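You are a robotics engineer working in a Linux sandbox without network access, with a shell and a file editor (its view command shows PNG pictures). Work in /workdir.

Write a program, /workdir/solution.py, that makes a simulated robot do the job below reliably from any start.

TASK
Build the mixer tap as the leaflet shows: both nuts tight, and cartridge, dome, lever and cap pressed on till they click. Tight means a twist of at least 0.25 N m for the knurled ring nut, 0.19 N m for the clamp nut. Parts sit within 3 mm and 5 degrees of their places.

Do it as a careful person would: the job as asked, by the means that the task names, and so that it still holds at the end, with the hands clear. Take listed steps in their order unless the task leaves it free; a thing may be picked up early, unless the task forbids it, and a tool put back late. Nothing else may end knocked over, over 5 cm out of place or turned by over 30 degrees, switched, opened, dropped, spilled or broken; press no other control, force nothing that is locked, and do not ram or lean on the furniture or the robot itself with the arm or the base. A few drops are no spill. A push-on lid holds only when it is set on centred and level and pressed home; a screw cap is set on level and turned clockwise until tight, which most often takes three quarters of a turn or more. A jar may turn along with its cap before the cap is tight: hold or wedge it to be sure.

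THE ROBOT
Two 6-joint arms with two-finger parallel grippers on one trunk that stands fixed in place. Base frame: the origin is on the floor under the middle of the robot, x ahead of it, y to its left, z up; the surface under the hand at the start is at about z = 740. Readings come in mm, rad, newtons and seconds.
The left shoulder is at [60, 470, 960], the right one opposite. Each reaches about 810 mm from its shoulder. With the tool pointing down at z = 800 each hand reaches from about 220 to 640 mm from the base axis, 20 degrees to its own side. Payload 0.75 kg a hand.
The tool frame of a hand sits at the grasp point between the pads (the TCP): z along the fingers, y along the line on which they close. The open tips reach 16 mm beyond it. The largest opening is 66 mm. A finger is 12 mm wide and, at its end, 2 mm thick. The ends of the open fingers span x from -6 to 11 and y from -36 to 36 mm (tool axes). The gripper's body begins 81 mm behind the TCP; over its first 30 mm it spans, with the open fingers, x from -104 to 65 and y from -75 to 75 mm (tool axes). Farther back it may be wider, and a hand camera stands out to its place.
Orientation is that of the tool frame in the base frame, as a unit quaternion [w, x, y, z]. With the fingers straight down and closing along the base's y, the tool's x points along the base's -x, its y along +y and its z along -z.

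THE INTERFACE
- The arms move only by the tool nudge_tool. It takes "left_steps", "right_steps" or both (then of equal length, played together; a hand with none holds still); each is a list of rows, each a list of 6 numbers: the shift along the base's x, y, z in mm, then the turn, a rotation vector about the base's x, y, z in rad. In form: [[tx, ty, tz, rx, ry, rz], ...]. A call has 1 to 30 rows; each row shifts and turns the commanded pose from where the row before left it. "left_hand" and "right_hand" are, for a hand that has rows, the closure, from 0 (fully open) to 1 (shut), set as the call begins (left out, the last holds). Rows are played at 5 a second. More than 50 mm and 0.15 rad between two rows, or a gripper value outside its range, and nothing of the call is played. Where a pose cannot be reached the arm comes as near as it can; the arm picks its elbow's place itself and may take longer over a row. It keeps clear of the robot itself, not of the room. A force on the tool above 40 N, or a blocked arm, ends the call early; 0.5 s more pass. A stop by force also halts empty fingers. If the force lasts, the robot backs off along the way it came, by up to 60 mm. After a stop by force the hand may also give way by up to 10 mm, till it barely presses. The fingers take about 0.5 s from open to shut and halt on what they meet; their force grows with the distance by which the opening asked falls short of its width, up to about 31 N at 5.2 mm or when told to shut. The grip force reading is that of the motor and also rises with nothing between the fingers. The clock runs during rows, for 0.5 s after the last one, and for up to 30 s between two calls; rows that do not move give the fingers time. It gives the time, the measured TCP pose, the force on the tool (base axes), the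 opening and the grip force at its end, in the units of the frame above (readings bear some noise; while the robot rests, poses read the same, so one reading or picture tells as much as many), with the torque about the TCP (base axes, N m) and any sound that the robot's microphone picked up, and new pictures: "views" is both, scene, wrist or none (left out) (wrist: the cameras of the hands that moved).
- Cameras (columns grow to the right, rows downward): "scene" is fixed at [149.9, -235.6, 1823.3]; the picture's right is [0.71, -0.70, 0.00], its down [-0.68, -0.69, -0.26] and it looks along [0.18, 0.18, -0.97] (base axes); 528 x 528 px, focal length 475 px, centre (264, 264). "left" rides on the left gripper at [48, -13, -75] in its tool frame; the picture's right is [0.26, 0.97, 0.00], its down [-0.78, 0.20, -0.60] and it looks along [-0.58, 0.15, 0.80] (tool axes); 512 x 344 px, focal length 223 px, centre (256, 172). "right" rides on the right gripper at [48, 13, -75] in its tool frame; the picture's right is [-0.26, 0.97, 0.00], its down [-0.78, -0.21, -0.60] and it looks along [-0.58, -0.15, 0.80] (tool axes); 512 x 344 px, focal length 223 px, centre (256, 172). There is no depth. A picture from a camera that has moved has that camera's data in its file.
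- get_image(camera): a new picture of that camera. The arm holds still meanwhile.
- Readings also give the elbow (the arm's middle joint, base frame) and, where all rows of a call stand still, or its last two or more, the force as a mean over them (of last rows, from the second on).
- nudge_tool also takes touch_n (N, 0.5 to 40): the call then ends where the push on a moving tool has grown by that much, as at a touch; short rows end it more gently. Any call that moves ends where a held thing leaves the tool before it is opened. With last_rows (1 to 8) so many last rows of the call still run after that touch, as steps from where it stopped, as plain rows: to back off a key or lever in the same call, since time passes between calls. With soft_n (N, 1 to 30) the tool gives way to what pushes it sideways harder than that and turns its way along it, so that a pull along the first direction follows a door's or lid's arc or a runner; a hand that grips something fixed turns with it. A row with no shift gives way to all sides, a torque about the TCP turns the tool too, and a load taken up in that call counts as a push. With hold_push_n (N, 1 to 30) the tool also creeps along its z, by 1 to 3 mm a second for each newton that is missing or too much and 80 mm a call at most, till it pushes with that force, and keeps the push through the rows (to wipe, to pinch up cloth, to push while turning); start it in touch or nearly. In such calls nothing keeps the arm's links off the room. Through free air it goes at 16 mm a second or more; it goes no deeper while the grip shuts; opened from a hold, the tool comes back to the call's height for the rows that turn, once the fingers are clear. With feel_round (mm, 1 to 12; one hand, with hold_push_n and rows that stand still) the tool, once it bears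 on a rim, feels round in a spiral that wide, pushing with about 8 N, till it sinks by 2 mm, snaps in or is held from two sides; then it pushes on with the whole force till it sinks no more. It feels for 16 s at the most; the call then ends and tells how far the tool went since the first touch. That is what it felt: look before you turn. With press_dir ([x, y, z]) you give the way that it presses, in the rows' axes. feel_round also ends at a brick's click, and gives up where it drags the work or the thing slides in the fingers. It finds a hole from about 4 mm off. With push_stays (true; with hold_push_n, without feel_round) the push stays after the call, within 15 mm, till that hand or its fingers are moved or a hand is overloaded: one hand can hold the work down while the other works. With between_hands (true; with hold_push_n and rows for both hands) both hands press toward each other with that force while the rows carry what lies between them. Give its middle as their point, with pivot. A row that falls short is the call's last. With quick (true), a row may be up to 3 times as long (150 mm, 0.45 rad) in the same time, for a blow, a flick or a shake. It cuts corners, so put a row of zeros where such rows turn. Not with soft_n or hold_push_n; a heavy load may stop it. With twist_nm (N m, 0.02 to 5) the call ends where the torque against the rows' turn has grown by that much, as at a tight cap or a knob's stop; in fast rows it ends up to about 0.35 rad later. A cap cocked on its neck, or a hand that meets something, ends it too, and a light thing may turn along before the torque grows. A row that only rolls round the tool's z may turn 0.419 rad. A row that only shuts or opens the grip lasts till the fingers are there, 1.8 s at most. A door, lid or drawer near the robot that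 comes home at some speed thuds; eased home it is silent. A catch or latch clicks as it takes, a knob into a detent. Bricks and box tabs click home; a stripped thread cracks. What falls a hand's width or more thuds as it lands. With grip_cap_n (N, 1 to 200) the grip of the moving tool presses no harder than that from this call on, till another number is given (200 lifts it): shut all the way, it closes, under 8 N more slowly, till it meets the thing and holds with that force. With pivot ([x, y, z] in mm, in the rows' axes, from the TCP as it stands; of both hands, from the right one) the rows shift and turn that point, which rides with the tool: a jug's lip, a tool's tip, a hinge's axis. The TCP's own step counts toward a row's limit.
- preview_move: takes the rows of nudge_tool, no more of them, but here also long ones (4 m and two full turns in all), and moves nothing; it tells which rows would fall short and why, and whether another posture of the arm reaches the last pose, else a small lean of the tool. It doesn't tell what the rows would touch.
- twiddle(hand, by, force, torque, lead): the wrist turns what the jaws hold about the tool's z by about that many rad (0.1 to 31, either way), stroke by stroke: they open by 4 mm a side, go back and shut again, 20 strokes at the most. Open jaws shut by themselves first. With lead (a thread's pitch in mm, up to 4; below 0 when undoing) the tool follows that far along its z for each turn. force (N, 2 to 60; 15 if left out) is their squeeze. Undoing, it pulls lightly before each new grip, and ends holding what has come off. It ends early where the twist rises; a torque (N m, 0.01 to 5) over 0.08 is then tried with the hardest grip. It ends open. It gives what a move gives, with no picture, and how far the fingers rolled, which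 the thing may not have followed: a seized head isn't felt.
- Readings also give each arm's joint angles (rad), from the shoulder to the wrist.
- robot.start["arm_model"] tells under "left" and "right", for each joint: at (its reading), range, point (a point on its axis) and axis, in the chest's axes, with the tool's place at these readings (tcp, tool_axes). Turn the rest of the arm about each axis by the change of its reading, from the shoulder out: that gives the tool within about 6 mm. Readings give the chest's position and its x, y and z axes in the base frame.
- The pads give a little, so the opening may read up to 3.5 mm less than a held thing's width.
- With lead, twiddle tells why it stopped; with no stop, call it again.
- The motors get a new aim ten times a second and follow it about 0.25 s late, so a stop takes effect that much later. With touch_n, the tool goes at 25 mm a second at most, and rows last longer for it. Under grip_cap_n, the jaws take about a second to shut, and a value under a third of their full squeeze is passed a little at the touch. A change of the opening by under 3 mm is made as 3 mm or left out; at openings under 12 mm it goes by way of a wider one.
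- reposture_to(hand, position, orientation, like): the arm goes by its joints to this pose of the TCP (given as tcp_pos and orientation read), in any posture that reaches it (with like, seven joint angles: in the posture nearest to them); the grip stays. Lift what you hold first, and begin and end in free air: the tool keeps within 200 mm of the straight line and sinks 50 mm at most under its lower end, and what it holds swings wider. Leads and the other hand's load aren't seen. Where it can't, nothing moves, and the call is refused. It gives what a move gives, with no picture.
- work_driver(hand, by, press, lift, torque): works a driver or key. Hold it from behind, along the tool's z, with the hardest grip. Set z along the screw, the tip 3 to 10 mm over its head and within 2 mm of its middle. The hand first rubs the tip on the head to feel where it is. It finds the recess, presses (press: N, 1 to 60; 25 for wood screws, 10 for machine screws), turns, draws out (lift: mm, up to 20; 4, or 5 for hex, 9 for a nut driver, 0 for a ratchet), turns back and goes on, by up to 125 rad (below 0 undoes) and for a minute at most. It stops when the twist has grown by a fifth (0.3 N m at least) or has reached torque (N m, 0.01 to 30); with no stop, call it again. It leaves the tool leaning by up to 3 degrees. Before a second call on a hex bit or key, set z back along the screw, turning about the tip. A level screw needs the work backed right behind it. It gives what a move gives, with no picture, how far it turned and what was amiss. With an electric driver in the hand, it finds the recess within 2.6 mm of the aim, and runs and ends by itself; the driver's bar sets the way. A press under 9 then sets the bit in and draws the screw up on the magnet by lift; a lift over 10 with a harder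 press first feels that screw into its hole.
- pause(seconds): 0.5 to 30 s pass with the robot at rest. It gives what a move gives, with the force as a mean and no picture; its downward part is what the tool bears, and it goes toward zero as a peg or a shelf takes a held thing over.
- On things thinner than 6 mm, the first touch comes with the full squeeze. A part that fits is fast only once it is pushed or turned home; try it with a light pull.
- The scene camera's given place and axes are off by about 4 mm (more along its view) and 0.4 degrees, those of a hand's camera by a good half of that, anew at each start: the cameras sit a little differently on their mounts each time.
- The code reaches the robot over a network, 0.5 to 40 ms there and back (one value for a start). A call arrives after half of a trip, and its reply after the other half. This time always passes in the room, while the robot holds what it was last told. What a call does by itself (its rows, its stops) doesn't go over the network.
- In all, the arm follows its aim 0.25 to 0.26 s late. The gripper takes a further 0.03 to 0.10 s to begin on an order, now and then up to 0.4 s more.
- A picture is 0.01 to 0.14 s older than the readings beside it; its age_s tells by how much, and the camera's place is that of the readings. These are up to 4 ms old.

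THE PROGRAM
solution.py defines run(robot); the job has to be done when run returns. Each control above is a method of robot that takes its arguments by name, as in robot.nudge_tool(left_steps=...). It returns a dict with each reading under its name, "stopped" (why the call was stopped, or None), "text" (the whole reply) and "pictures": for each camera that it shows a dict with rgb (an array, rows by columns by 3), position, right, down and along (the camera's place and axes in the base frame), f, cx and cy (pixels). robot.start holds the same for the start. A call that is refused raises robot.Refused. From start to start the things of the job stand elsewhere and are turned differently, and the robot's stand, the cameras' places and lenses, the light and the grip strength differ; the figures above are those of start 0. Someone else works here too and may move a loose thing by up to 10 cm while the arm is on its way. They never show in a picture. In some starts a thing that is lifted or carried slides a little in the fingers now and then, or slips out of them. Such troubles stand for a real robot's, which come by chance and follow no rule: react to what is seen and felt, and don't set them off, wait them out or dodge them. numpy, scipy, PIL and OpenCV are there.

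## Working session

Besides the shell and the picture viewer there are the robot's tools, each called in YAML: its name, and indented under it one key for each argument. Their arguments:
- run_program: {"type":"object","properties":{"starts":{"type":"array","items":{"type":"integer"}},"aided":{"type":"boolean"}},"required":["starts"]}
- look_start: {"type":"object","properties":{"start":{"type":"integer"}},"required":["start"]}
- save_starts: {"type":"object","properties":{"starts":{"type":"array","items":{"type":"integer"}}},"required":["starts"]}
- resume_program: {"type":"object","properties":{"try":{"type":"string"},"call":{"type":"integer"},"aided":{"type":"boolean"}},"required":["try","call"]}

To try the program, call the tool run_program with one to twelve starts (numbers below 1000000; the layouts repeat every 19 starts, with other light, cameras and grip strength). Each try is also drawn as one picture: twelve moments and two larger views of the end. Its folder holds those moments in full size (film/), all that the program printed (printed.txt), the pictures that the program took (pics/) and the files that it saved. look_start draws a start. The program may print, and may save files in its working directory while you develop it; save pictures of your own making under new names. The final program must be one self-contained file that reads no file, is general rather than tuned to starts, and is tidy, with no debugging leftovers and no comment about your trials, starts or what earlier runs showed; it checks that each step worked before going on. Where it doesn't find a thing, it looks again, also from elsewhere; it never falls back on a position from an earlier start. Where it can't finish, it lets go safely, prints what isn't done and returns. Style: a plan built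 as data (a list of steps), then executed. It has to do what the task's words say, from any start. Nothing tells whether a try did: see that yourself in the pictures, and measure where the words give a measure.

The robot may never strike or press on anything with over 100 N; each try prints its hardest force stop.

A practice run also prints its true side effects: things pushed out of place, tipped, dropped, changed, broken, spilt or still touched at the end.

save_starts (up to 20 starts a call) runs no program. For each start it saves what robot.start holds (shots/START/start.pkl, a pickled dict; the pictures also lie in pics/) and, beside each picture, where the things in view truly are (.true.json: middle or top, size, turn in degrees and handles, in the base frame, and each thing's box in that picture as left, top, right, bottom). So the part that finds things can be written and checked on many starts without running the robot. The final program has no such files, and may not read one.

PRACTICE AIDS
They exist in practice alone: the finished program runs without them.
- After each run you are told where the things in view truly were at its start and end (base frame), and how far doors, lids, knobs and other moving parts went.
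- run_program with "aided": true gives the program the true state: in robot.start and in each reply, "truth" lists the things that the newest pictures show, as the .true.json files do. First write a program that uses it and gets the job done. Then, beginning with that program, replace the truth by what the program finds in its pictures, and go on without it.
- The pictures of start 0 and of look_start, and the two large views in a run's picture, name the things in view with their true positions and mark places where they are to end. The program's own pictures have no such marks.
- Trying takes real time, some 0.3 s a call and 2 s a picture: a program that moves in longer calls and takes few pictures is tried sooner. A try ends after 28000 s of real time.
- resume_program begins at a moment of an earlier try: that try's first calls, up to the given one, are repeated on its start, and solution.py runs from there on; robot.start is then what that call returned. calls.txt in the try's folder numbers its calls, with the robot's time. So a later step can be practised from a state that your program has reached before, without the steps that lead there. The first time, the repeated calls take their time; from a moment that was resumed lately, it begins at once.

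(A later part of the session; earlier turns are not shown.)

run_program:
  starts: [102,109,113,95,97,98,104,108,110,100]
  aided: true

```text
start 102: the program ran to its end; ended at 1372 s after 665 calls; force stops 0; side effects: none; picture: runs/042_start102/film.png
truly, at the start (base frame, mm): base seal middle [416.0, 26.0, 765.0], turned -90.0 degrees; base ring middle [516.0, 26.0, 762.0], turned -90.0 degrees; slide ring middle [416.0, 111.0, 766.0], turned -90.0 degrees; swivel spout middle [528.0, -300.0, 787.0], turned 0.0 degrees; slide ring middle [516.0, 111.0, 766.0], turned -90.0 degrees; limiter ring middle [372.0, -129.0, 760.0], turned 43.0 degrees; knurled ring nut middle [364.0, 239.0, 756.0], turned -168.0 degrees; tap cartridge middle [461.0, -214.0, 790.0], turned -90.0 degrees; clamp nut middle [446.0, 208.0, 766.0], turned 25.0 degrees; dome cover middle [461.0, -289.0, 772.0], turned -90.0 degrees; mixer lever middle [398.0, -333.0, 769.0], turned 0.0 degrees; lever cap middle [516.0, -457.0, 745.0], turned -12.0 degrees; tap body middle [491.0, -99.0, 820.0], turned -90.0 degrees; tap parts board middle [466.0, -99.0, 760.0], turned -90.0 degrees; leaflet middle [697.0, -200.0, 873.0], turned -92.0 degrees; fudge box middle [496.0, -512.0, 749.0], turned -3.0 degrees
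truly, at the end (base frame, mm): base seal middle [491.0, -101.0, 772.0], turned 179.0 degrees; base ring middle [491.0, -100.0, 781.0], turned 168.0 degrees; slide ring middle [491.0, -100.0, 853.0], turned 161.0 degrees; swivel spout middle [405.0, -99.0, 825.0], turned -91.0 degrees; slide ring middle [490.0, -100.0, 790.0], turned 148.0 degrees; limiter ring middle [491.0, -100.0, 897.0], turned -18.0 degrees; knurled ring nut middle [491.0, -100.0, 863.0], turned 60.0 degrees; tap cartridge middle [491.0, -100.0, 888.0], turned -32.0 degrees; clamp nut middle [491.0, -100.0, 883.0], turned 5.0 degrees; dome cover middle [491.0, -100.0, 886.0], turned -51.0 degrees; mixer lever middle [447.0, -100.0, 921.0], turned -90.0 degrees; lever cap middle [491.0, -100.0, 935.0], turned -165.0 degrees; cup divider middle [493.0, 534.0, 806.0], turned -90.0 degrees; brown mailer left inner wall middle [408.0, -583.0, 741.0], turned to 0.0 degrees (shut 90.0, open 0.0); brown mailer left front ear middle [319.0, -661.0, 741.0], turned to -0.0 degrees (shut 90.0, open 0.0); brown mailer left wall top middle [408.0, -617.0, 741.0], turned to 0.0 degrees (shut 90.0, open 0.0)
truly, parts that move: brown mailer left inner wall turns from 90 (shut) to 0 (open) degrees: 0 at the start, 0 to 0 on the way, 0 at the end; brown mailer left front ear turns from 90 (shut) to 0 (open) degrees: -0 at the start, -0 to -0 on the way, -0 at the end; brown mailer left wall top turns from 90 (shut) to 0 (open) degrees: 0 at the start, 0 to 0 on the way, 0 at the end; brown mailer left outer wall turns from 90 (shut) to 0 (open) degrees: -0 at the start, -0 to -0 on the way, -0 at the end; brown mailer left lid wing turns from 90 (shut) to 0 (open) degrees: 0 at the start, 0 to 0 on the way, 0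 at the end; brown mailer left back ear turns from 90 (shut) to 0 (open) degrees: 0 at the start, 0 to 0 on the way, 0 at the end
tighten the ring nut: the right hand does not get to its place
the tap is built
clock 1372 cpu 126 calls 665 rss 373

start 109: the program ran to its end; ended at 1213 s after 607 calls; force stops 0; side effects: mt nut on the floor; picture: runs/042_start109/film.png
truly, at the start (base frame, mm): base seal middle [416.0, 26.0, 765.0], turned -90.0 degrees; base ring middle [565.0, 36.0, 762.0], turned -175.0 degrees; slide ring middle [416.0, 111.0, 766.0], turned -90.0 degrees; swivel spout middle [528.0, -300.0, 787.0], turned 0.0 degrees; slide ring middle [516.0, 111.0, 766.0], turned -90.0 degrees; limiter ring middle [382.0, -53.0, 760.0], turned 156.0 degrees; knurled ring nut middle [363.0, 247.0, 755.0], turned 49.0 degrees; tap cartridge middle [276.0, -177.0, 758.0], turned 16.0 degrees; clamp nut middle [527.0, 253.0, 761.0], turned -150.0 degrees; dome cover middle [461.0, -289.0, 772.0], turned -90.0 degrees; mixer lever middle [356.0, -356.0, 763.0], turned 18.0 degrees; lever cap middle [527.0, -479.0, 745.0], turned 177.0 degrees; tap body middle [491.0, -99.0, 820.0], turned -90.0 degrees; tap parts board middle [466.0, -99.0, 760.0], turned -90.0 degrees; fudge box middle [496.0, -512.0, 749.0], turned -3.0 degrees
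truly, at the end (base frame, mm): base seal middle [492.0, -98.0, 772.0], turned -148.0 degrees; base ring middle [492.0, -98.0, 781.0], turned 77.0 degrees; slide ring middle [492.0, -99.0, 790.0], turned 166.0 degrees; swivel spout middle [406.0, -97.0, 825.0], turned -91.0 degrees; slide ring middle [493.0, -99.0, 853.0], turned 164.0 degrees; limiter ring middle [383.0, -52.0, 760.0], turned 156.0 degrees; knurled ring nut middle [492.0, -98.0, 863.0], turned -60.0 degrees; tap cartridge middle [492.0, -98.0, 888.0], turned 138.0 degrees; dome cover middle [462.0, -288.0, 772.0], turned -90.0 degrees; mixer lever middle [356.0, -355.0, 762.0], turned 19.0 degrees; lever cap middle [527.0, -479.0, 745.0], turned 177.0 degrees; cup divider middle [493.0, 534.0, 806.0], turned -90.0 degrees; brown mailer left inner wall middle [408.0, -583.0, 741.0], turned to 0.0 degrees (shut 90.0, open 0.0); brown mailer left front ear middle [319.0, -661.0, 741.0], turned to -0.0 degrees (shut 90.0, open 0.0); brown mailer left wall top middle [408.0, -617.0, 741.0], turned to 0.0 degrees (shut 90.0, open 0.0); fudge box middle [496.0, -512.0, 749.0], turned -3.0 degrees
truly, parts that move: brown mailer left inner wall turns from 90 (shut) to 0 (open) degrees: 0 at the start, 0 to 0 on the way, 0 at the end; brown mailer left front ear turns from 90 (shut) to 0 (open) degrees: -0 at the start, -0 to -0 on the way, -0 at the end; brown mailer left wall top turns from 90 (shut) to 0 (open) degrees: 0 at the start, 0 to 0 on the way, 0 at the end; brown mailer left outer wall turns from 90 (shut) to 0 (open) degrees: -0 at the start, -0 to -0 on the way, -0 at the end
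start the clamp nut: the right arm was stopped: stopped in row 6 (right hand): the held thing left the tool; the commanded pose is now the measured one
start the clamp nut: the clamp nut is not in sight
start the clamp nut: the clamp nut is not in sight
start the clamp nut: the clamp nut is not in sight
not done: start the clamp nut; tighten the clamp nut; fit the limiter ring; set the dome on; click the dome home; set the lever on; click the lever home; set the cap on; click the cap home; take the hands away
clock 1212 cpu 127 calls 607 rss 465

start 113: the program ran to its end; ended at 1417 s after 749 calls; force stops 0; side effects: none; picture: runs/042_start113/film.png
truly, at the start (base frame, mm): base seal middle [416.0, 76.0, 765.0], turned -90.0 degrees; base ring middle [516.0, 76.0, 762.0], turned -90.0 degrees; slide ring middle [416.0, 161.0, 766.0], turned -90.0 degrees; swivel spout middle [528.0, -250.0, 787.0], turned 0.0 degrees; slide ring middle [516.0, 161.0, 766.0], turned -90.0 degrees; limiter ring middle [356.0, -94.0, 755.0], turned 10.0 degrees; knurled ring nut middle [389.0, 280.0, 762.0], turned -18.0 degrees; tap cartridge middle [461.0, -164.0, 790.0], turned -90.0 degrees; clamp nut middle [522.0, 288.0, 766.0], turned -73.0 degrees; dome cover middle [461.0, -239.0, 772.0], turned -90.0 degrees; mixer lever middle [354.0, -260.0, 769.0], turned -158.0 degrees; lever cap middle [395.0, -382.0, 761.0], turned -87.0 degrees; tap body middle [491.0, -49.0, 820.0], turned -90.0 degrees; tap parts board middle [466.0, -49.0, 760.0], turned -90.0 degrees
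truly, at the end (base frame, mm): base seal middle [492.0, -48.0, 772.0], turned -130.0 degrees; base ring middle [491.0, -49.0, 781.0], turned 179.0 degrees; slide ring middle [492.0, -49.0, 790.0], turned -105.0 degrees; swivel spout middle [406.0, -49.0, 825.0], turned -90.0 degrees; knurled ring nut middle [492.0, -48.0, 863.0], turned -100.0 degrees; clamp nut middle [492.0, -48.0, 883.0], turned 124.0 degrees; dome cover middle [492.0, -48.0, 886.0], turned 2.0 degrees; mixer lever middle [448.0, -49.0, 921.0], turned -88.0 degrees; lever cap middle [492.0, -48.0, 935.0], turned 78.0 degrees; brown mailer left front ear middle [320.0, -611.0, 741.0], turned to -0.0 degrees (shut 90.0, open 0.0); brown mailer left inner wall middle [409.0, -533.0, 741.0], turned to 0.0 degrees (shut 90.0, open 0.0); brown mailer left wall top middle [409.0, -567.0, 741.0], turned to 0.0 degrees (shut 90.0, open 0.0); cup divider middle [493.0, 584.0, 806.0], turned -90.0 degrees; brown mailer left outer wall middle [409.0, -602.0, 741.0], turned to -0.0 degrees (shut 90.0, open 0.0); fudge box middle [496.0, -462.0, 749.0], turned -3.0 degrees; brown mailer front wall middle [319.0, -727.0, 741.0], turned to 0.0 degrees (shut 90.0, open 0.0)
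truly, parts that move: brown mailer left front ear turns from 90 (shut) to 0 (open) degrees: -0 at the start, -0 to -0 on the way, -0 at the end; brown mailer left inner wall turns from 90 (shut) to 0 (open) degrees: 0 at the start, 0 to 0 on the way, 0 at the end; brown mailer left wall top turns from 90 (shut) to 0 (open) degrees: 0 at the start, 0 to 0 on the way, 0 at the end; brown mailer left outer wall turns from 90 (shut) to 0 (open) degrees: -0 at the start, -0 to -0 on the way, -0 at the end; brown mailer left lid wing turns from 90 (shut) to 0 (open) degrees: 0 at the start, 0 to 0 on the way, 0 at the end; brown mailer left back ear turns from 90 (shut) to 0 (open) degrees: 0 at the start, 0 to 0 on the way, 0 at the end; brown mailer front wall turns from 90 (shut) to 0 (open) degrees: 0 at the start, 0 to 0 on the way, 0 at the end
fit the base ring: the left arm was stopped: stopped in row 4 (left hand): the held thing left the tool; the commanded pose is now the measured one
the tap is built
clock 1417 cpu 96 calls 749 rss 360

start 95: the program ran to its end; ended at 1724 s after 899 calls; force stops 0; side effects: none; picture: runs/042_start95/film.png
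truly, at the start (base frame, mm): base seal middle [366.0, 76.0, 765.0], turned -90.0 degrees; base ring middle [325.0, -28.0, 762.0], turned 146.0 degrees; slide ring middle [366.0, 161.0, 766.0], turned -90.0 degrees; swivel spout middle [580.0, -307.0, 761.0], turned 88.0 degrees; slide ring middle [466.0, 161.0, 766.0], turned -90.0 degrees; limiter ring middle [386.0, -169.0, 760.0], turned -84.0 degrees; knurled ring nut middle [313.0, 279.0, 757.0], turned 123.0 degrees; tap cartridge middle [408.0, -366.0, 773.0], turned 178.0 degrees; clamp nut middle [438.0, 303.0, 761.0], turned 111.0 degrees; dome cover middle [300.0, -117.0, 768.0], turned 166.0 degrees; mixer lever middle [348.0, -283.0, 769.0], turned 0.0 degrees; lever cap middle [301.0, -187.0, 753.0], turned -45.0 degrees; tap body middle [441.0, -49.0, 820.0], turned -90.0 degrees; tap parts board middle [416.0, -49.0, 760.0], turned -90.0 degrees
truly, at the end (base frame, mm): base ring middle [442.0, -49.0, 781.0], turned 155.0 degrees; swivel spout middle [356.0, -50.0, 825.0], turned -90.0 degrees; knurled ring nut middle [442.0, -49.0, 863.0], turned 17.0 degrees; clamp nut middle [442.0, -49.0, 883.0], turned -99.0 degrees; dome cover middle [442.0, -49.0, 886.0], turned 169.0 degrees; mixer lever middle [398.0, -47.0, 921.0], turned -93.0 degrees; lever cap middle [442.0, -49.0, 935.0], turned -13.0 degrees; brown mailer left inner wall middle [358.0, -533.0, 741.0], turned to 0.0 degrees (shut 90.0, open 0.0); brown mailer left wall top middle [358.0, -567.0, 741.0], turned to 0.0 degrees (shut 90.0, open 0.0); brown mailer left front ear middle [269.0, -611.0, 741.0], turned to -0.0 degrees (shut 90.0, open 0.0); fudge box middle [446.0, -462.0, 749.0], turned -3.0 degrees; brown mailer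 left outer wall middle [358.0, -602.0, 741.0], turned to -0.0 degrees (shut 90.0, open 0.0); brown mailer left back ear middle [448.0, -611.0, 741.0], turned to 0.0 degrees (shut 90.0, open 0.0); brown mailer front wall middle [268.0, -727.0, 741.0], turned to 0.0 degrees (shut 90.0, open 0.0); brown mailer middle [359.0, -727.0, 741.0], turned -90.0 degrees; glass peg middle [601.0, 567.0, 815.0], turned -90.0 degrees
truly, parts that move: brown mailer left inner wall turns from 90 (shut) to 0 (open) degrees: 0 at the start, 0 to 0 on the way, 0 at the end; brown mailer left wall top turns from 90 (shut) to 0 (open) degrees: 0 at the start, 0 to 0 on the way, 0 at the end; brown mailer left front ear turns from 90 (shut) to 0 (open) degrees: -0 at the start, -0 to -0 on the way, -0 at the end; brown mailer left outer wall turns from 90 (shut) to 0 (open) degrees: -0 at the start, -0 to -0 on the way, -0 at the end; brown mailer left lid wing turns from 90 (shut) to 0 (open) degrees: 0 at the start, 0 to 0 on the way, 0 at the end; brown mailer left back ear turns from 90 (shut) to 0 (open) degrees: 0 at the start, 0 to 0 on the way, 0 at the end; brown mailer front wall turns from 90 (shut) to 0 (open) degrees: 0 at the start, 0 to 0 on the way, 0 at the end
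stand the cartridge up, so that it cannot roll: the right arm was stopped: stopped in row 4 (right hand): the held thing left the tool; the commanded pose is now the measured one
fit the lower slide ring: the slide ring does not go on
fit the lower slide ring: the slide ring does not go on
tighten the ring nut: the right hand does not get to its place
check the spout's heading: the spout is not seen on the tap
tighten the clamp nut: the right hand does not get to its place
the tap is built
clock 1723 cpu 109 calls 899 rss 368

start 97: the program ran to its end; ended at 1328 s after 673 calls; force stops 0; side effects: none; picture: runs/042_start97/film.png
truly, at the start (base frame, mm): base seal middle [416.0, 26.0, 765.0], turned -90.0 degrees; base ring middle [516.0, 26.0, 762.0], turned -90.0 degrees; slide ring middle [416.0, 111.0, 766.0], turned -90.0 degrees; swivel spout middle [620.0, -309.0, 761.0], turned 80.0 degrees; slide ring middle [516.0, 111.0, 766.0], turned -90.0 degrees; limiter ring middle [355.0, -174.0, 755.0], turned -112.0 degrees; knurled ring nut middle [367.0, 229.0, 758.0], turned 103.0 degrees; tap cartridge middle [461.0, -214.0, 790.0], turned -90.0 degrees; clamp nut middle [504.0, 218.0, 766.0], turned -47.0 degrees; dome cover middle [461.0, -289.0, 772.0], turned -90.0 degrees; mixer lever middle [398.0, -333.0, 769.0], turned 0.0 degrees; lever cap middle [450.0, -433.0, 761.0], turned 7.0 degrees; tap body middle [491.0, -99.0, 820.0], turned -90.0 degrees; tap parts board middle [466.0, -99.0, 760.0], turned -90.0 degrees; fudge box middle [496.0, -512.0, 749.0], turned -3.0 degrees
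truly, at the end (base frame, mm): base seal middle [493.0, -98.0, 772.0], turned -156.0 degrees; base ring middle [493.0, -98.0, 781.0], turned -149.0 degrees; swivel spout middle [407.0, -98.0, 825.0], turned -90.0 degrees; slide ring middle [493.0, -98.0, 790.0], turned 164.0 degrees; limiter ring middle [493.0, -98.0, 897.0], turned 162.0 degrees; knurled ring nut middle [493.0, -98.0, 863.0], turned 37.0 degrees; clamp nut middle [493.0, -98.0, 883.0], turned -107.0 degrees; dome cover middle [493.0, -98.0, 886.0], turned 121.0 degrees; mixer lever middle [449.0, -96.0, 921.0], turned -92.0 degrees; lever cap middle [493.0, -98.0, 935.0], turned 112.0 degrees; cup divider middle [493.0, 534.0, 806.0], turned -90.0 degrees; brown mailer left inner wall middle [408.0, -583.0, 741.0], turned to 0.0 degrees (shut 90.0, open 0.0); brown mailer left front ear middle [319.0, -661.0, 741.0], turned to -0.0 degrees (shut 90.0, open 0.0); brown mailer left wall top middle [408.0, -617.0, 741.0], turned to 0.0 degrees (shut 90.0, open 0.0); fudge box middle [496.0, -512.0, 749.0], turned -3.0 degrees; brown mailer left outer wall middle [408.0, -652.0, 741.0], turned to -0.0 degrees (shut 90.0, open 0.0)
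truly, parts that move: brown mailer left inner wall turns from 90 (shut) to 0 (open) degrees: 0 at the start, 0 to 0 on the way, 0 at the end; brown mailer left front ear turns from 90 (shut) to 0 (open) degrees: -0 at the start, -0 to -0 on the way, -0 at the end; brown mailer left wall top turns from 90 (shut) to 0 (open) degrees: 0 at the start, 0 to 0 on the way, 0 at the end; brown mailer left outer wall turns from 90 (shut) to 0 (open) degrees: -0 at the start, -0 to -0 on the way, -0 at the end; brown mailer left lid wing turns from 90 (shut) to 0 (open) degrees: 0 at the start, 0 to 0 on the way, 0 at the end; brown mailer left back ear turns from 90 (shut) to 0 (open) degrees: 0 at the start, 0 to 0 on the way, 0 at the end; brown mailer front wall turns from 90 (shut) to 0 (open) degrees: 0 at the start, 0 to 0 on the way, 0 at the end
the tap is built
clock 1327 cpu 98 calls 673 rss 357

start 98: the program ran to its end; ended at 1498 s after 771 calls; force stops 0; side effects: none; picture: runs/042_start98/film.png
truly, at the start (base frame, mm): base seal middle [416.0, 26.0, 765.0], turned -90.0 degrees; base ring middle [516.0, 26.0, 762.0], turned -90.0 degrees; slide ring middle [416.0, 111.0, 766.0], turned -90.0 degrees; swivel spout middle [528.0, -300.0, 787.0], turned 0.0 degrees; slide ring middle [516.0, 111.0, 766.0], turned -90.0 degrees; limiter ring middle [355.0, -235.0, 755.0], turned -83.0 degrees; knurled ring nut middle [406.0, 233.0, 762.0], turned 97.0 degrees; tap cartridge middle [385.0, -62.0, 773.0], turned -18.0 degrees; clamp nut middle [498.0, 250.0, 762.0], turned -75.0 degrees; dome cover middle [346.0, -134.0, 767.0], turned -46.0 degrees; mixer lever middle [390.0, -370.0, 769.0], turned -36.0 degrees; lever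 cap middle [486.0, -461.0, 745.0], turned 177.0 degrees; tap body middle [491.0, -99.0, 820.0], turned -90.0 degrees; tap parts board middle [466.0, -99.0, 760.0], turned -90.0 degrees
truly, at the end (base frame, mm): base ring middle [490.0, -100.0, 781.0], turned 179.0 degrees; slide ring middle [491.0, -100.0, 790.0], turned -163.0 degrees; swivel spout middle [405.0, -100.0, 825.0], turned -90.0 degrees; slide ring middle [491.0, -100.0, 853.0], turned 105.0 degrees; knurled ring nut middle [491.0, -100.0, 863.0], turned 77.0 degrees; clamp nut middle [491.0, -100.0, 883.0], turned -7.0 degrees; dome cover middle [491.0, -100.0, 886.0], turned -52.0 degrees; mixer lever middle [447.0, -100.0, 921.0], turned -89.0 degrees; lever cap middle [491.0, -99.0, 935.0], turned -3.0 degrees; cup divider middle [493.0, 534.0, 806.0], turned -90.0 degrees; brown mailer left inner wall middle [408.0, -583.0, 741.0], turned to 0.0 degrees (shut 90.0, open 0.0); brown mailer left front ear middle [319.0, -661.0, 741.0], turned to -0.0 degrees (shut 90.0, open 0.0); brown mailer left wall top middle [408.0, -617.0, 741.0], turned to 0.0 degrees (shut 90.0, open 0.0); fudge box middle [496.0, -512.0, 749.0], turned -3.0 degrees; brown mailer left outer wall middle [408.0, -652.0, 741.0], turned to -0.0 degrees (shut 90.0, open 0.0)
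truly, parts that move: brown mailer left inner wall turns from 90 (shut) to 0 (open) degrees: 0 at the start, 0 to 0 on the way, 0 at the end; brown mailer left front ear turns from 90 (shut) to 0 (open) degrees: -0 at the start, -0 to -0 on the way, -0 at the end; brown mailer left wall top turns from 90 (shut) to 0 (open) degrees: 0 at the start, 0 to 0 on the way, 0 at the end; brown mailer left outer wall turns from 90 (shut) to 0 (open) degrees: -0 at the start, -0 to -0 on the way, -0 at the end; brown mailer left back ear turns from 90 (shut) to 0 (open) degrees: 0 at the start, 0 to 0 on the way, 0 at the end; brown mailer left lid wing turns from 90 (shut) to 0 (open) degrees: 0 at the start, 0 to 0 on the way, 0 at the end
the tap is built
clock 1497 cpu 124 calls 771 rss 353

start 104: the program ran to its end; ended at 1218 s after 627 calls; force stops 0; side effects: none; picture: runs/042_start104/film.png
truly, at the start (base frame, mm): base seal middle [366.0, 126.0, 765.0], turned -90.0 degrees; base ring middle [479.0, 137.0, 762.0], turned 172.0 degrees; slide ring middle [366.0, 211.0, 766.0], turned -90.0 degrees; swivel spout middle [478.0, -200.0, 787.0], turned 0.0 degrees; slide ring middle [466.0, 211.0, 766.0], turned -90.0 degrees; limiter ring middle [348.0, -114.0, 760.0], turned -90.0 degrees; knurled ring nut middle [410.0, 337.0, 762.0], turned 41.0 degrees; tap cartridge middle [411.0, -114.0, 790.0], turned -90.0 degrees; clamp nut middle [515.0, 347.0, 760.0], turned 75.0 degrees; dome cover middle [297.0, -43.0, 767.0], turned -118.0 degrees; mixer lever middle [348.0, -233.0, 769.0], turned 0.0 degrees; lever cap middle [377.0, -336.0, 761.0], turned 123.0 degrees; tap body middle [441.0, 1.0, 820.0], turned -90.0 degrees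; tap parts board middle [416.0, 1.0, 760.0], turned -90.0 degrees; leaflet middle [726.0, -19.0, 873.0], turned -103.0 degrees; fudge box middle [446.0, -412.0, 749.0], turned -3.0 degrees
truly, at the end (base frame, mm): base ring middle [441.0, 1.0, 781.0], turned 156.0 degrees; slide ring middle [441.0, 1.0, 790.0], turned -58.0 degrees; swivel spout middle [356.0, 0.0, 825.0], turned -90.0 degrees; slide ring middle [442.0, 1.0, 853.0], turned -60.0 degrees; limiter ring middle [441.0, 2.0, 897.0], turned 119.0 degrees; knurled ring nut middle [441.0, 1.0, 863.0], turned 48.0 degrees; tap cartridge middle [441.0, 2.0, 888.0], turned 179.0 degrees; clamp nut middle [441.0, 1.0, 883.0], turned 108.0 degrees; dome cover middle [441.0, 1.0, 886.0], turned 150.0 degrees; mixer lever middle [397.0, 3.0, 921.0], turned -91.0 degrees; lever cap middle [441.0, 2.0, 935.0], turned -26.0 degrees; brown mailer left front ear middle [269.0, -561.0, 741.0], turned to -0.0 degrees (shut 90.0, open 0.0); brown mailer left inner wall middle [358.0, -483.0, 741.0], turned to 0.0 degrees (shut 90.0, open 0.0); brown mailer left wall top middle [358.0, -517.0, 741.0], turned to 0.0 degrees (shut 90.0, open 0.0); brown mailer left outer wall middle [358.0, -552.0, 741.0], turned to -0.0 degrees (shut 90.0, open 0.0); fudge box middle [446.0, -412.0, 749.0], turned -3.0 degrees
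truly, parts that move: brown mailer left front ear turns from 90 (shut) to 0 (open) degrees: -0 at the start, -0 to -0 on the way, -0 at the end; brown mailer left inner wall turns from 90 (shut) to 0 (open) degrees: 0 at the start, 0 to 0 on the way, 0 at the end; brown mailer left wall top turns from 90 (shut) to 0 (open) degrees: 0 at the start, 0 to 0 on the way, 0 at the end; brown mailer left outer wall turns from 90 (shut) to 0 (open) degrees: -0 at the start, -0 to -0 on the way, -0 at the end
the tap is built
clock 1217 cpu 93 calls 627 rss 362

start 108: the program ran to its end; ended at 1672 s after 857 calls; force stops 0; side effects: none; picture: runs/042_start108/film.png
truly, at the start (base frame, mm): base seal middle [416.0, 76.0, 765.0], turned -90.0 degrees; base ring middle [516.0, 76.0, 762.0], turned -90.0 degrees; slide ring middle [416.0, 161.0, 766.0], turned -90.0 degrees; swivel spout middle [528.0, -250.0, 787.0], turned 0.0 degrees; slide ring middle [516.0, 161.0, 766.0], turned -90.0 degrees; limiter ring middle [461.0, -383.0, 760.0], turned 136.0 degrees; knurled ring nut middle [392.0, 271.0, 762.0], turned 60.0 degrees; tap cartridge middle [363.0, 8.0, 773.0], turned -87.0 degrees; clamp nut middle [497.0, 269.0, 766.0], turned 29.0 degrees; dome cover middle [461.0, -239.0, 772.0], turned -90.0 degrees; mixer lever middle [350.0, -351.0, 769.0], turned -134.0 degrees; lever cap middle [374.0, -77.0, 761.0], turned 76.0 degrees; tap body middle [491.0, -49.0, 820.0], turned -90.0 degrees; tap parts board middle [466.0, -49.0, 760.0], turned -90.0 degrees
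truly, at the end (base frame, mm): base seal middle [493.0, -49.0, 772.0], turned -114.0 degrees; base ring middle [493.0, -48.0, 781.0], turned 168.0 degrees; swivel spout middle [407.0, -48.0, 825.0], turned -90.0 degrees; slide ring middle [493.0, -49.0, 790.0], turned -135.0 degrees; knurled ring nut middle [493.0, -48.0, 863.0], turned -19.0 degrees; clamp nut middle [493.0, -48.0, 883.0], turned -64.0 degrees; dome cover middle [493.0, -48.0, 886.0], turned -165.0 degrees; mixer lever middle [449.0, -49.0, 921.0], turned -90.0 degrees; lever cap middle [493.0, -48.0, 936.0], turned -42.0 degrees; brown mailer left front ear middle [319.0, -611.0, 741.0], turned to -0.0 degrees (shut 90.0, open 0.0); brown mailer left inner wall middle [408.0, -533.0, 741.0], turned to 0.0 degrees (shut 90.0, open 0.0); brown mailer left wall top middle [408.0, -567.0, 741.0], turned to 0.0 degrees (shut 90.0, open 0.0); cup divider middle [493.0, 584.0, 806.0], turned -90.0 degrees; brown mailer left outer wall middle [408.0, -602.0, 741.0], turned to -0.0 degrees (shut 90.0, open 0.0); fudge box middle [496.0, -462.0, 749.0], turned -3.0 degrees; brown mailer front wall middle [318.0, -727.0, 741.0], turned to 0.0 degrees (shut 90.0, open 0.0)
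truly, parts that move: brown mailer left front ear turns from 90 (shut) to 0 (open) degrees: -0 at the start, -0 to -0 on the way, -0 at the end; brown mailer left inner wall turns from 90 (shut) to 0 (open) degrees: 0 at the start, 0 to 0 on the way, 0 at the end; brown mailer left wall top turns from 90 (shut) to 0 (open) degrees: 0 at the start, 0 to 0 on the way, 0 at the end; brown mailer left outer wall turns from 90 (shut) to 0 (open) degrees: -0 at the start, -0 to -0 on the way, -0 at the end; brown mailer left lid wing turns from 90 (shut) to 0 (open) degrees: 0 at the start, 0 to 0 on the way, 0 at the end; brown mailer front wall turns from 90 (shut) to 0 (open) degrees: 0 at the start, 0 to 0 on the way, 0 at the end
fit the base ring: the base ring does not go on
fit the base ring: the base ring does not go on
fit the base ring: the base ring does not go on
the tap is built
clock 1671 cpu 100 calls 857 rss 355

start 110: the program ran to its end; ended at 1543 s after 763 calls; force stops 0; side effects: none; picture: runs/042_start110/film.png
truly, at the start (base frame, mm): base seal middle [416.0, 126.0, 765.0], turned -90.0 degrees; base ring middle [542.0, 351.0, 758.0], turned -10.0 degrees; slide ring middle [416.0, 211.0, 766.0], turned -90.0 degrees; swivel spout middle [528.0, -200.0, 787.0], turned 0.0 degrees; slide ring middle [516.0, 211.0, 766.0], turned -90.0 degrees; limiter ring middle [362.0, -40.0, 760.0], turned -78.0 degrees; knurled ring nut middle [366.0, 289.0, 762.0], turned -92.0 degrees; tap cartridge middle [459.0, -134.0, 773.0], turned 44.0 degrees; clamp nut middle [441.0, 308.0, 766.0], turned 179.0 degrees; dome cover middle [370.0, -116.0, 772.0], turned 59.0 degrees; mixer lever middle [346.0, -269.0, 769.0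], turned -59.0 degrees; lever cap middle [441.0, -250.0, 761.0], turned -95.0 degrees; tap body middle [491.0, 1.0, 820.0], turned -90.0 degrees; tap parts board middle [466.0, 1.0, 760.0], turned -90.0 degrees; fudge box middle [496.0, -412.0, 749.0], turned -3.0 degrees; leaflet middle [749.0, -25.0, 873.0], turned -83.0 degrees
truly, at the end (base frame, mm): base ring middle [492.0, 1.0, 781.0], turned -94.0 degrees; swivel spout middle [406.0, 2.0, 825.0], turned -91.0 degrees; limiter ring middle [492.0, 2.0, 897.0], turned -109.0 degrees; knurled ring nut middle [492.0, 2.0, 863.0], turned -10.0 degrees; tap cartridge middle [492.0, 2.0, 888.0], turned 128.0 degrees; clamp nut middle [492.0, 2.0, 883.0], turned -89.0 degrees; dome cover middle [492.0, 2.0, 886.0], turned -112.0 degrees; mixer lever middle [448.0, 3.0, 921.0], turned -91.0 degrees; lever cap middle [492.0, 2.0, 935.0], turned 66.0 degrees; brown mailer left front ear middle [319.0, -561.0, 741.0], turned to -0.0 degrees (shut 90.0, open 0.0); brown mailer left inner wall middle [408.0, -483.0, 741.0], turned to 0.0 degrees (shut 90.0, open 0.0); brown mailer left wall top middle [408.0, -517.0, 741.0], turned to 0.0 degrees (shut 90.0, open 0.0); brown mailer left outer wall middle [408.0, -552.0, 741.0], turned to -0.0 degrees (shut 90.0, open 0.0); fudge box middle [496.0, -412.0, 749.0], turned -3.0 degrees; brown mailer front wall middle [318.0, -677.0, 741.0], turned to 0.0 degrees (shut 90.0, open 0.0); brown mailer left back ear middle [498.0, -561.0, 741.0], turned to 0.0 degrees (shut 90.0, open 0.0)
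truly, parts that move: brown mailer left front ear turns from 90 (shut) to 0 (open) degrees: -0 at the start, -0 to -0 on the way, -0 at the end; brown mailer left inner wall turns from 90 (shut) to 0 (open) degrees: 0 at the start, 0 to 0 on the way, 0 at the end; brown mailer left wall top turns from 90 (shut) to 0 (open) degrees: 0 at the start, 0 to 0 on the way, 0 at the end; brown mailer left outer wall turns from 90 (shut) to 0 (open) degrees: -0 at the start, -0 to -0 on the way, -0 at the end; brown mailer left lid wing turns from 90 (shut) to 0 (open) degrees: 0 at the start, 0 to 0 on the way, 0 at the end; brown mailer left back ear turns from 90 (shut) to 0 (open) degrees: 0 at the start, 0 to 0 on the way, 0 at the end; brown mailer front wall turns from 90 (shut) to 0 (open) degrees: 0 at the start, 0 to 0 on the way, 0 at the end
fit the base ring: the left arm was stopped: stopped in row 7 (left hand): the held thing left the tool; the commanded pose is now the measured one
the tap is built
clock 1543 cpu 96 calls 763 rss 361

start 100: the program ran to its end; ended at 1450 s after 728 calls; force stops 0; side effects: none; picture: runs/042_start100/film.png
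truly, at the start (base frame, mm): base seal middle [316.0, 76.0, 765.0], turned -90.0 degrees; base ring middle [416.0, 76.0, 762.0], turned -90.0 degrees; slide ring middle [316.0, 161.0, 766.0], turned -90.0 degrees; swivel spout middle [516.0, -279.0, 761.0], turned 84.0 degrees; slide ring middle [416.0, 161.0, 766.0], turned -90.0 degrees; limiter ring middle [293.0, -38.0, 760.0], turned 125.0 degrees; knurled ring nut middle [304.0, 286.0, 762.0], turned 98.0 degrees; tap cartridge middle [297.0, -153.0, 773.0], turned -148.0 degrees; clamp nut middle [400.0, 275.0, 766.0], turned -167.0 degrees; dome cover middle [402.0, -400.0, 768.0], turned 82.0 degrees; mixer lever middle [247.0, -270.0, 769.0], turned -102.0 degrees; lever cap middle [384.0, -185.0, 761.0], turned -170.0 degrees; tap body middle [391.0, -49.0, 820.0], turned -90.0 degrees; fudge box middle [396.0, -462.0, 749.0], turned -3.0 degrees; tap parts board middle [366.0, -49.0, 760.0], turned -90.0 degrees; brown mailer left inner wall middle [308.0, -533.0, 741.0], turned to 0.0 degrees (shut 90.0, open 0.0)
truly, at the end (base frame, mm): base ring middle [391.0, -49.0, 781.0], turned 30.0 degrees; swivel spout middle [306.0, -48.0, 825.0], turned -91.0 degrees; knurled ring nut middle [391.0, -49.0, 863.0], turned -118.0 degrees; tap cartridge middle [391.0, -49.0, 888.0], turned -148.0 degrees; clamp nut middle [391.0, -49.0, 883.0], turned -59.0 degrees; dome cover middle [391.0, -49.0, 886.0], turned -9.0 degrees; mixer lever middle [347.0, -48.0, 921.0], turned -91.0 degrees; lever cap middle [391.0, -49.0, 935.0], turned 172.0 degrees; brown mailer left inner wall middle [308.0, -533.0, 741.0], turned to 0.0 degrees (shut 90.0, open 0.0); brown mailer left wall top middle [308.0, -567.0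, 741.0], turned to 0.0 degrees (shut 90.0, open 0.0); fudge box middle [396.0, -462.0, 749.0], turned -3.0 degrees; brown mailer left outer wall middle [308.0, -602.0, 741.0], turned to -0.0 degrees (shut 90.0, open 0.0); brown mailer left front ear middle [219.0, -611.0, 741.0], turned to -0.0 degrees (shut 90.0, open 0.0); brown mailer left back ear middle [398.0, -611.0, 741.0], turned to 0.0 degrees (shut 90.0, open 0.0); brown mailer front wall middle [218.0, -727.0, 741.0], turned to 0.0 degrees (shut 90.0, open 0.0); brown mailer middle [309.0, -727.0, 741.0], turned -90.0 degrees
truly, parts that move: brown mailer left inner wall turns from 90 (shut) to 0 (open) degrees: 0 at the start, 0 to 0 on the way, 0 at the end; brown mailer left wall top turns from 90 (shut) to 0 (open) degrees: 0 at the start, 0 to 0 on the way, 0 at the end; brown mailer left back ear turns from 90 (shut) to 0 (open) degrees: 0 at the start, 0 to 0 on the way, 0 at the end; brown mailer left outer wall turns from 90 (shut) to 0 (open) degrees: -0 at the start, -0 to -0 on the way, -0 at the end; brown mailer left front ear turns from 90 (shut) to 0 (open) degrees: -0 at the start, -0 to -0 on the way, -0 at the end; brown mailer left lid wing turns from 90 (shut) to 0 (open) degrees: 0 at the start, 0 to 0 on the way, 0 at the end; brown mailer front wall turns from 90 (shut) to 0 (open) degrees: 0 at the start, 0 to 0 on the way, 0 at the end
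fit the base seal: the right arm was stopped: stopped in row 4 (right hand): the held thing left the tool; the commanded pose is now the measured one
fit the spout: the spout sits askew in the fingers
fit the spout: the right arm was stopped: stopped in row 4 (right hand): the held thing left the tool; the commanded pose is now the measured one
the tap is built
clock 1449 cpu 130 calls 728 rss 370
```

```bash
cd /workdir
grep -n "" runs/042_start109/log.txt | sed -n '/STEP start the clamp/,$p' | cut -c1-200 | head -24; grep -n "stopped\|left the tool" runs/042_start109/trace.txt | cut -c1-260; grep -h "jump" runs/042*/log.txt | cut -c1-120
```

```text
172:834.5 STEP start the clamp nut (14) cpu 79 calls 421
173:834.5 pick left clamp nut (0 -25 0) [531.7 244.6 763.5] tilt 29.18 slant 4.83 
174:845.6 see clamp nut 0.85 [-0.2 1.8 -0.8] [-0.7 0.1 -0.1] #56 T[527.0 254.0 761.0] t29 y-150
175:852.6 at [-0.0 -0.4 1.1] [-9.6 5.2 2.8] 
176:856.1 set down clamp nut [320.0 97.1 740.0] tilt 0.00 slant 25.00 
177:860.6 load clamp nut 48.00 0.49 [0.5 -0.0 0.1] [0.1 -0.6 0.2] #57 T[313.0 107.0 772.0] t1 y-122
178:864.6 down [1.2 0.0 1.2] [0.4 -0.1 2.6] 
179:869.5 see clamp nut 0.61 [1.5 -0.4 -0.0] [-0.0 0.0 -0.0] #58 T[318.0 106.0 750.0] t0 y-121
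180:869.5 pick right clamp nut (0 15 0) [322.6 96.8 753.0] tilt 0.00 slant 15.00 
181:880.6 see clamp nut 0.55 [0.7 -0.1 0.0] [0.0 -0.0 -0.0] #59 T[318.0 106.0 750.0] t0 y-121
182:889.4 at [0.0 -0.0 -0.4] [3.2 6.4 1.1] 
183:895.4    !! heard: thud stopped in row 6 (right hand): the held thing left the tool; the commanded pose is now the measured one 
184:895.4 TROUBLE the right arm was stopped: stopped in row 6 (right hand): the held thing left the tool; the commanded pose is now the measured one 
185:922.5 searched clamp nut False () #60 
186:1000.6 searched clamp nut True () #61 
187:1000.6 TROUBLE the clamp nut is not in sight 
188:1098.1 searched clamp nut True () #62 
189:1098.1 TROUBLE the clamp nut is not in sight 
190:1194.1 searched clamp nut True () #63 
191:1194.1 TROUBLE the clamp nut is not in sight 
372:773.0 r follow<turn_nut<tighten n29 [496.3 -108.6 876.6] sp35 miss [0.2 -1.3 -1.1] dq [-2.3 -5.2 10.0 6.3 -9.4 -102.9] lead [2.5 4.0 -9.8 -6.5 9.3 103.3] off [0.0 0.0 0.0] F[-4.0 -3.3 0.4] w55 stopped in row 12 (right hand): the torque grew by the amount a
446:895.4 r follow<go<travel n19 [316.8 85.8 890.2] sp17 miss [-178.5 194.6 -72.4] dq [25.8 16.9 -17.1 -2.1 1.3 11.1] lead [-25.8 -19.6 16.8 2.0 -1.5 -9.1] off [0.0 0.0 0.0] F[3.3 5.8 1.1] w0 heard: thud | stopped in row 6 (right hand): the held thing left the
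538.9    jump [0.5 16.2 2.5 -51.4 1.7 -303.3] [-1.3 0.4 -0.7] 
541.0    jump [0.5 17.8 1.7 -56.4 4.6 -298.8] [-2.9 -0.3 0.0] 
550.8    jump [1.2 0.9 18.2 -9.5 -22.8 14.2] [0.4 0.5 -4.9] 
```

```bash
cd /workdir; for s in 102 95; do echo == $s; grep -n -B9 "TROUBLE the right hand does not get" runs/042_start$s/log.txt | cut -c1-140 | tail -22; done
```

```text
== 102
120-586.8 on tap? spout 0.58 [-0.1 0.7 38.5] 0.73 0.10 #37 T[405.0 -99.0 823.0] t2 y-90
121-599.5 pointed 22.30 [-0.6 0.6 1.4] [8.4 10.9 -4.4] 
122-612.0 body 0.75 plate 128.11 [0.2 -0.1 0.0] -0.39 #38 T[491.0 -99.0 820.0] t0 y-90
123-612.0 on tap? spout 0.52 [0.3 -0.0 38.9] 0.02 1.52 #39 T[405.0 -102.0 823.0] t1 y-88
124-612.0 STEP tighten the ring nut (10) cpu 76 calls 315
125-620.6 body 0.76 plate 127.82 [-0.1 0.0 0.0] -0.41 #40 T[491.0 -99.0 820.0] t0 y-90
126-624.2 body 0.68 plate 60.64 [0.1 0.1 0.0] -0.52 #41 T[491.0 -99.0 820.0] t0 y-90
127-655.5 turn 306 slant 0.17 twist -0.02 0.04 [1.5 1.9 1.7] 
128-658.5 body 0.61 plate 38.00 [-0.0 -0.2 0.0] -0.34 #42 T[491.0 -99.0 820.0] t0 y-90
129:677.1 TROUBLE the right hand does not get to its place 
== 95
173-785.7 body 0.73 plate 130.93 [0.1 -0.0 0.0] -0.28 #49 T[441.0 -49.0 820.0] t0 y-90
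174-785.7 on tap? spout 0.49 [0.0 0.1 38.4] 0.27 2.95 #50 T[355.0 -53.0 823.0] t1 y-87
175-785.7 STEP tighten the ring nut (10) cpu 74 calls 423
176-794.3 body 0.70 plate 130.98 [-0.1 -0.1 -0.0] -0.28 #51 T[441.0 -49.0 820.0] t0 y-90
177-797.8 body 0.62 plate 59.68 [0.2 0.1 0.0] -0.46 #52 T[441.0 -49.0 820.0] t0 y-90
178-823.5 turn 294 slant 0.61 twist -0.01 0.03 [7.1 9.6 -0.7] 
179-826.5 body 0.58 plate 32.00 [0.2 0.3 0.0] -0.42 #53 T[441.0 -49.0 820.0] t0 y-90
180-853.0 turn 582 slant 0.45 twist 0.03 0.06 [-5.9 -6.6 -11.9] 
181-856.3 body 0.53 plate 32.00 [-0.3 -0.3 0.0] -0.47 #54 T[441.0 -49.0 820.0] t0 y-90
182:874.5 TROUBLE the right hand does not get to its place 
--
251-1286.3 lower [1.6 0.5 132.4 0.3 -0.3] [11.5 11.8 0.6] 
252-1287.8 lower [2.9 1.3 129.6 0.5 -0.6] [4.9 4.1 13.8] 
253-1293.0 wiggle 9 [-0.0 -0.4 120.3 -0.7 0.4] [10.6 11.6 7.9] 
254-1295.0 started 36 [0.1 -0.2 120.0 -0.0 0.1] [9.6 10.6 2.7] 
255-1299.5 STEP tighten the clamp nut (15) cpu 95 calls 670
256-1309.6 body 0.51 plate 125.18 [-0.3 -0.5 0.0] -0.40 #82 T[441.0 -49.0 820.0] t0 y-90
257-1313.1 body 0.47 plate 48.08 [0.5 0.4 0.0] -0.38 #83 T[441.0 -49.0 820.0] t0 y-90
258-1336.9 turn 198 slant 4.61 twist -0.00 0.06 [-12.6 -14.8 -0.2] 
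259-1340.2 body 0.39 plate 39.00 [-0.4 -0.3 0.0] -0.51 #84 T[441.0 -49.0 820.0] t0 y-90
260:1354.2 TROUBLE the right hand does not get to its place 
```

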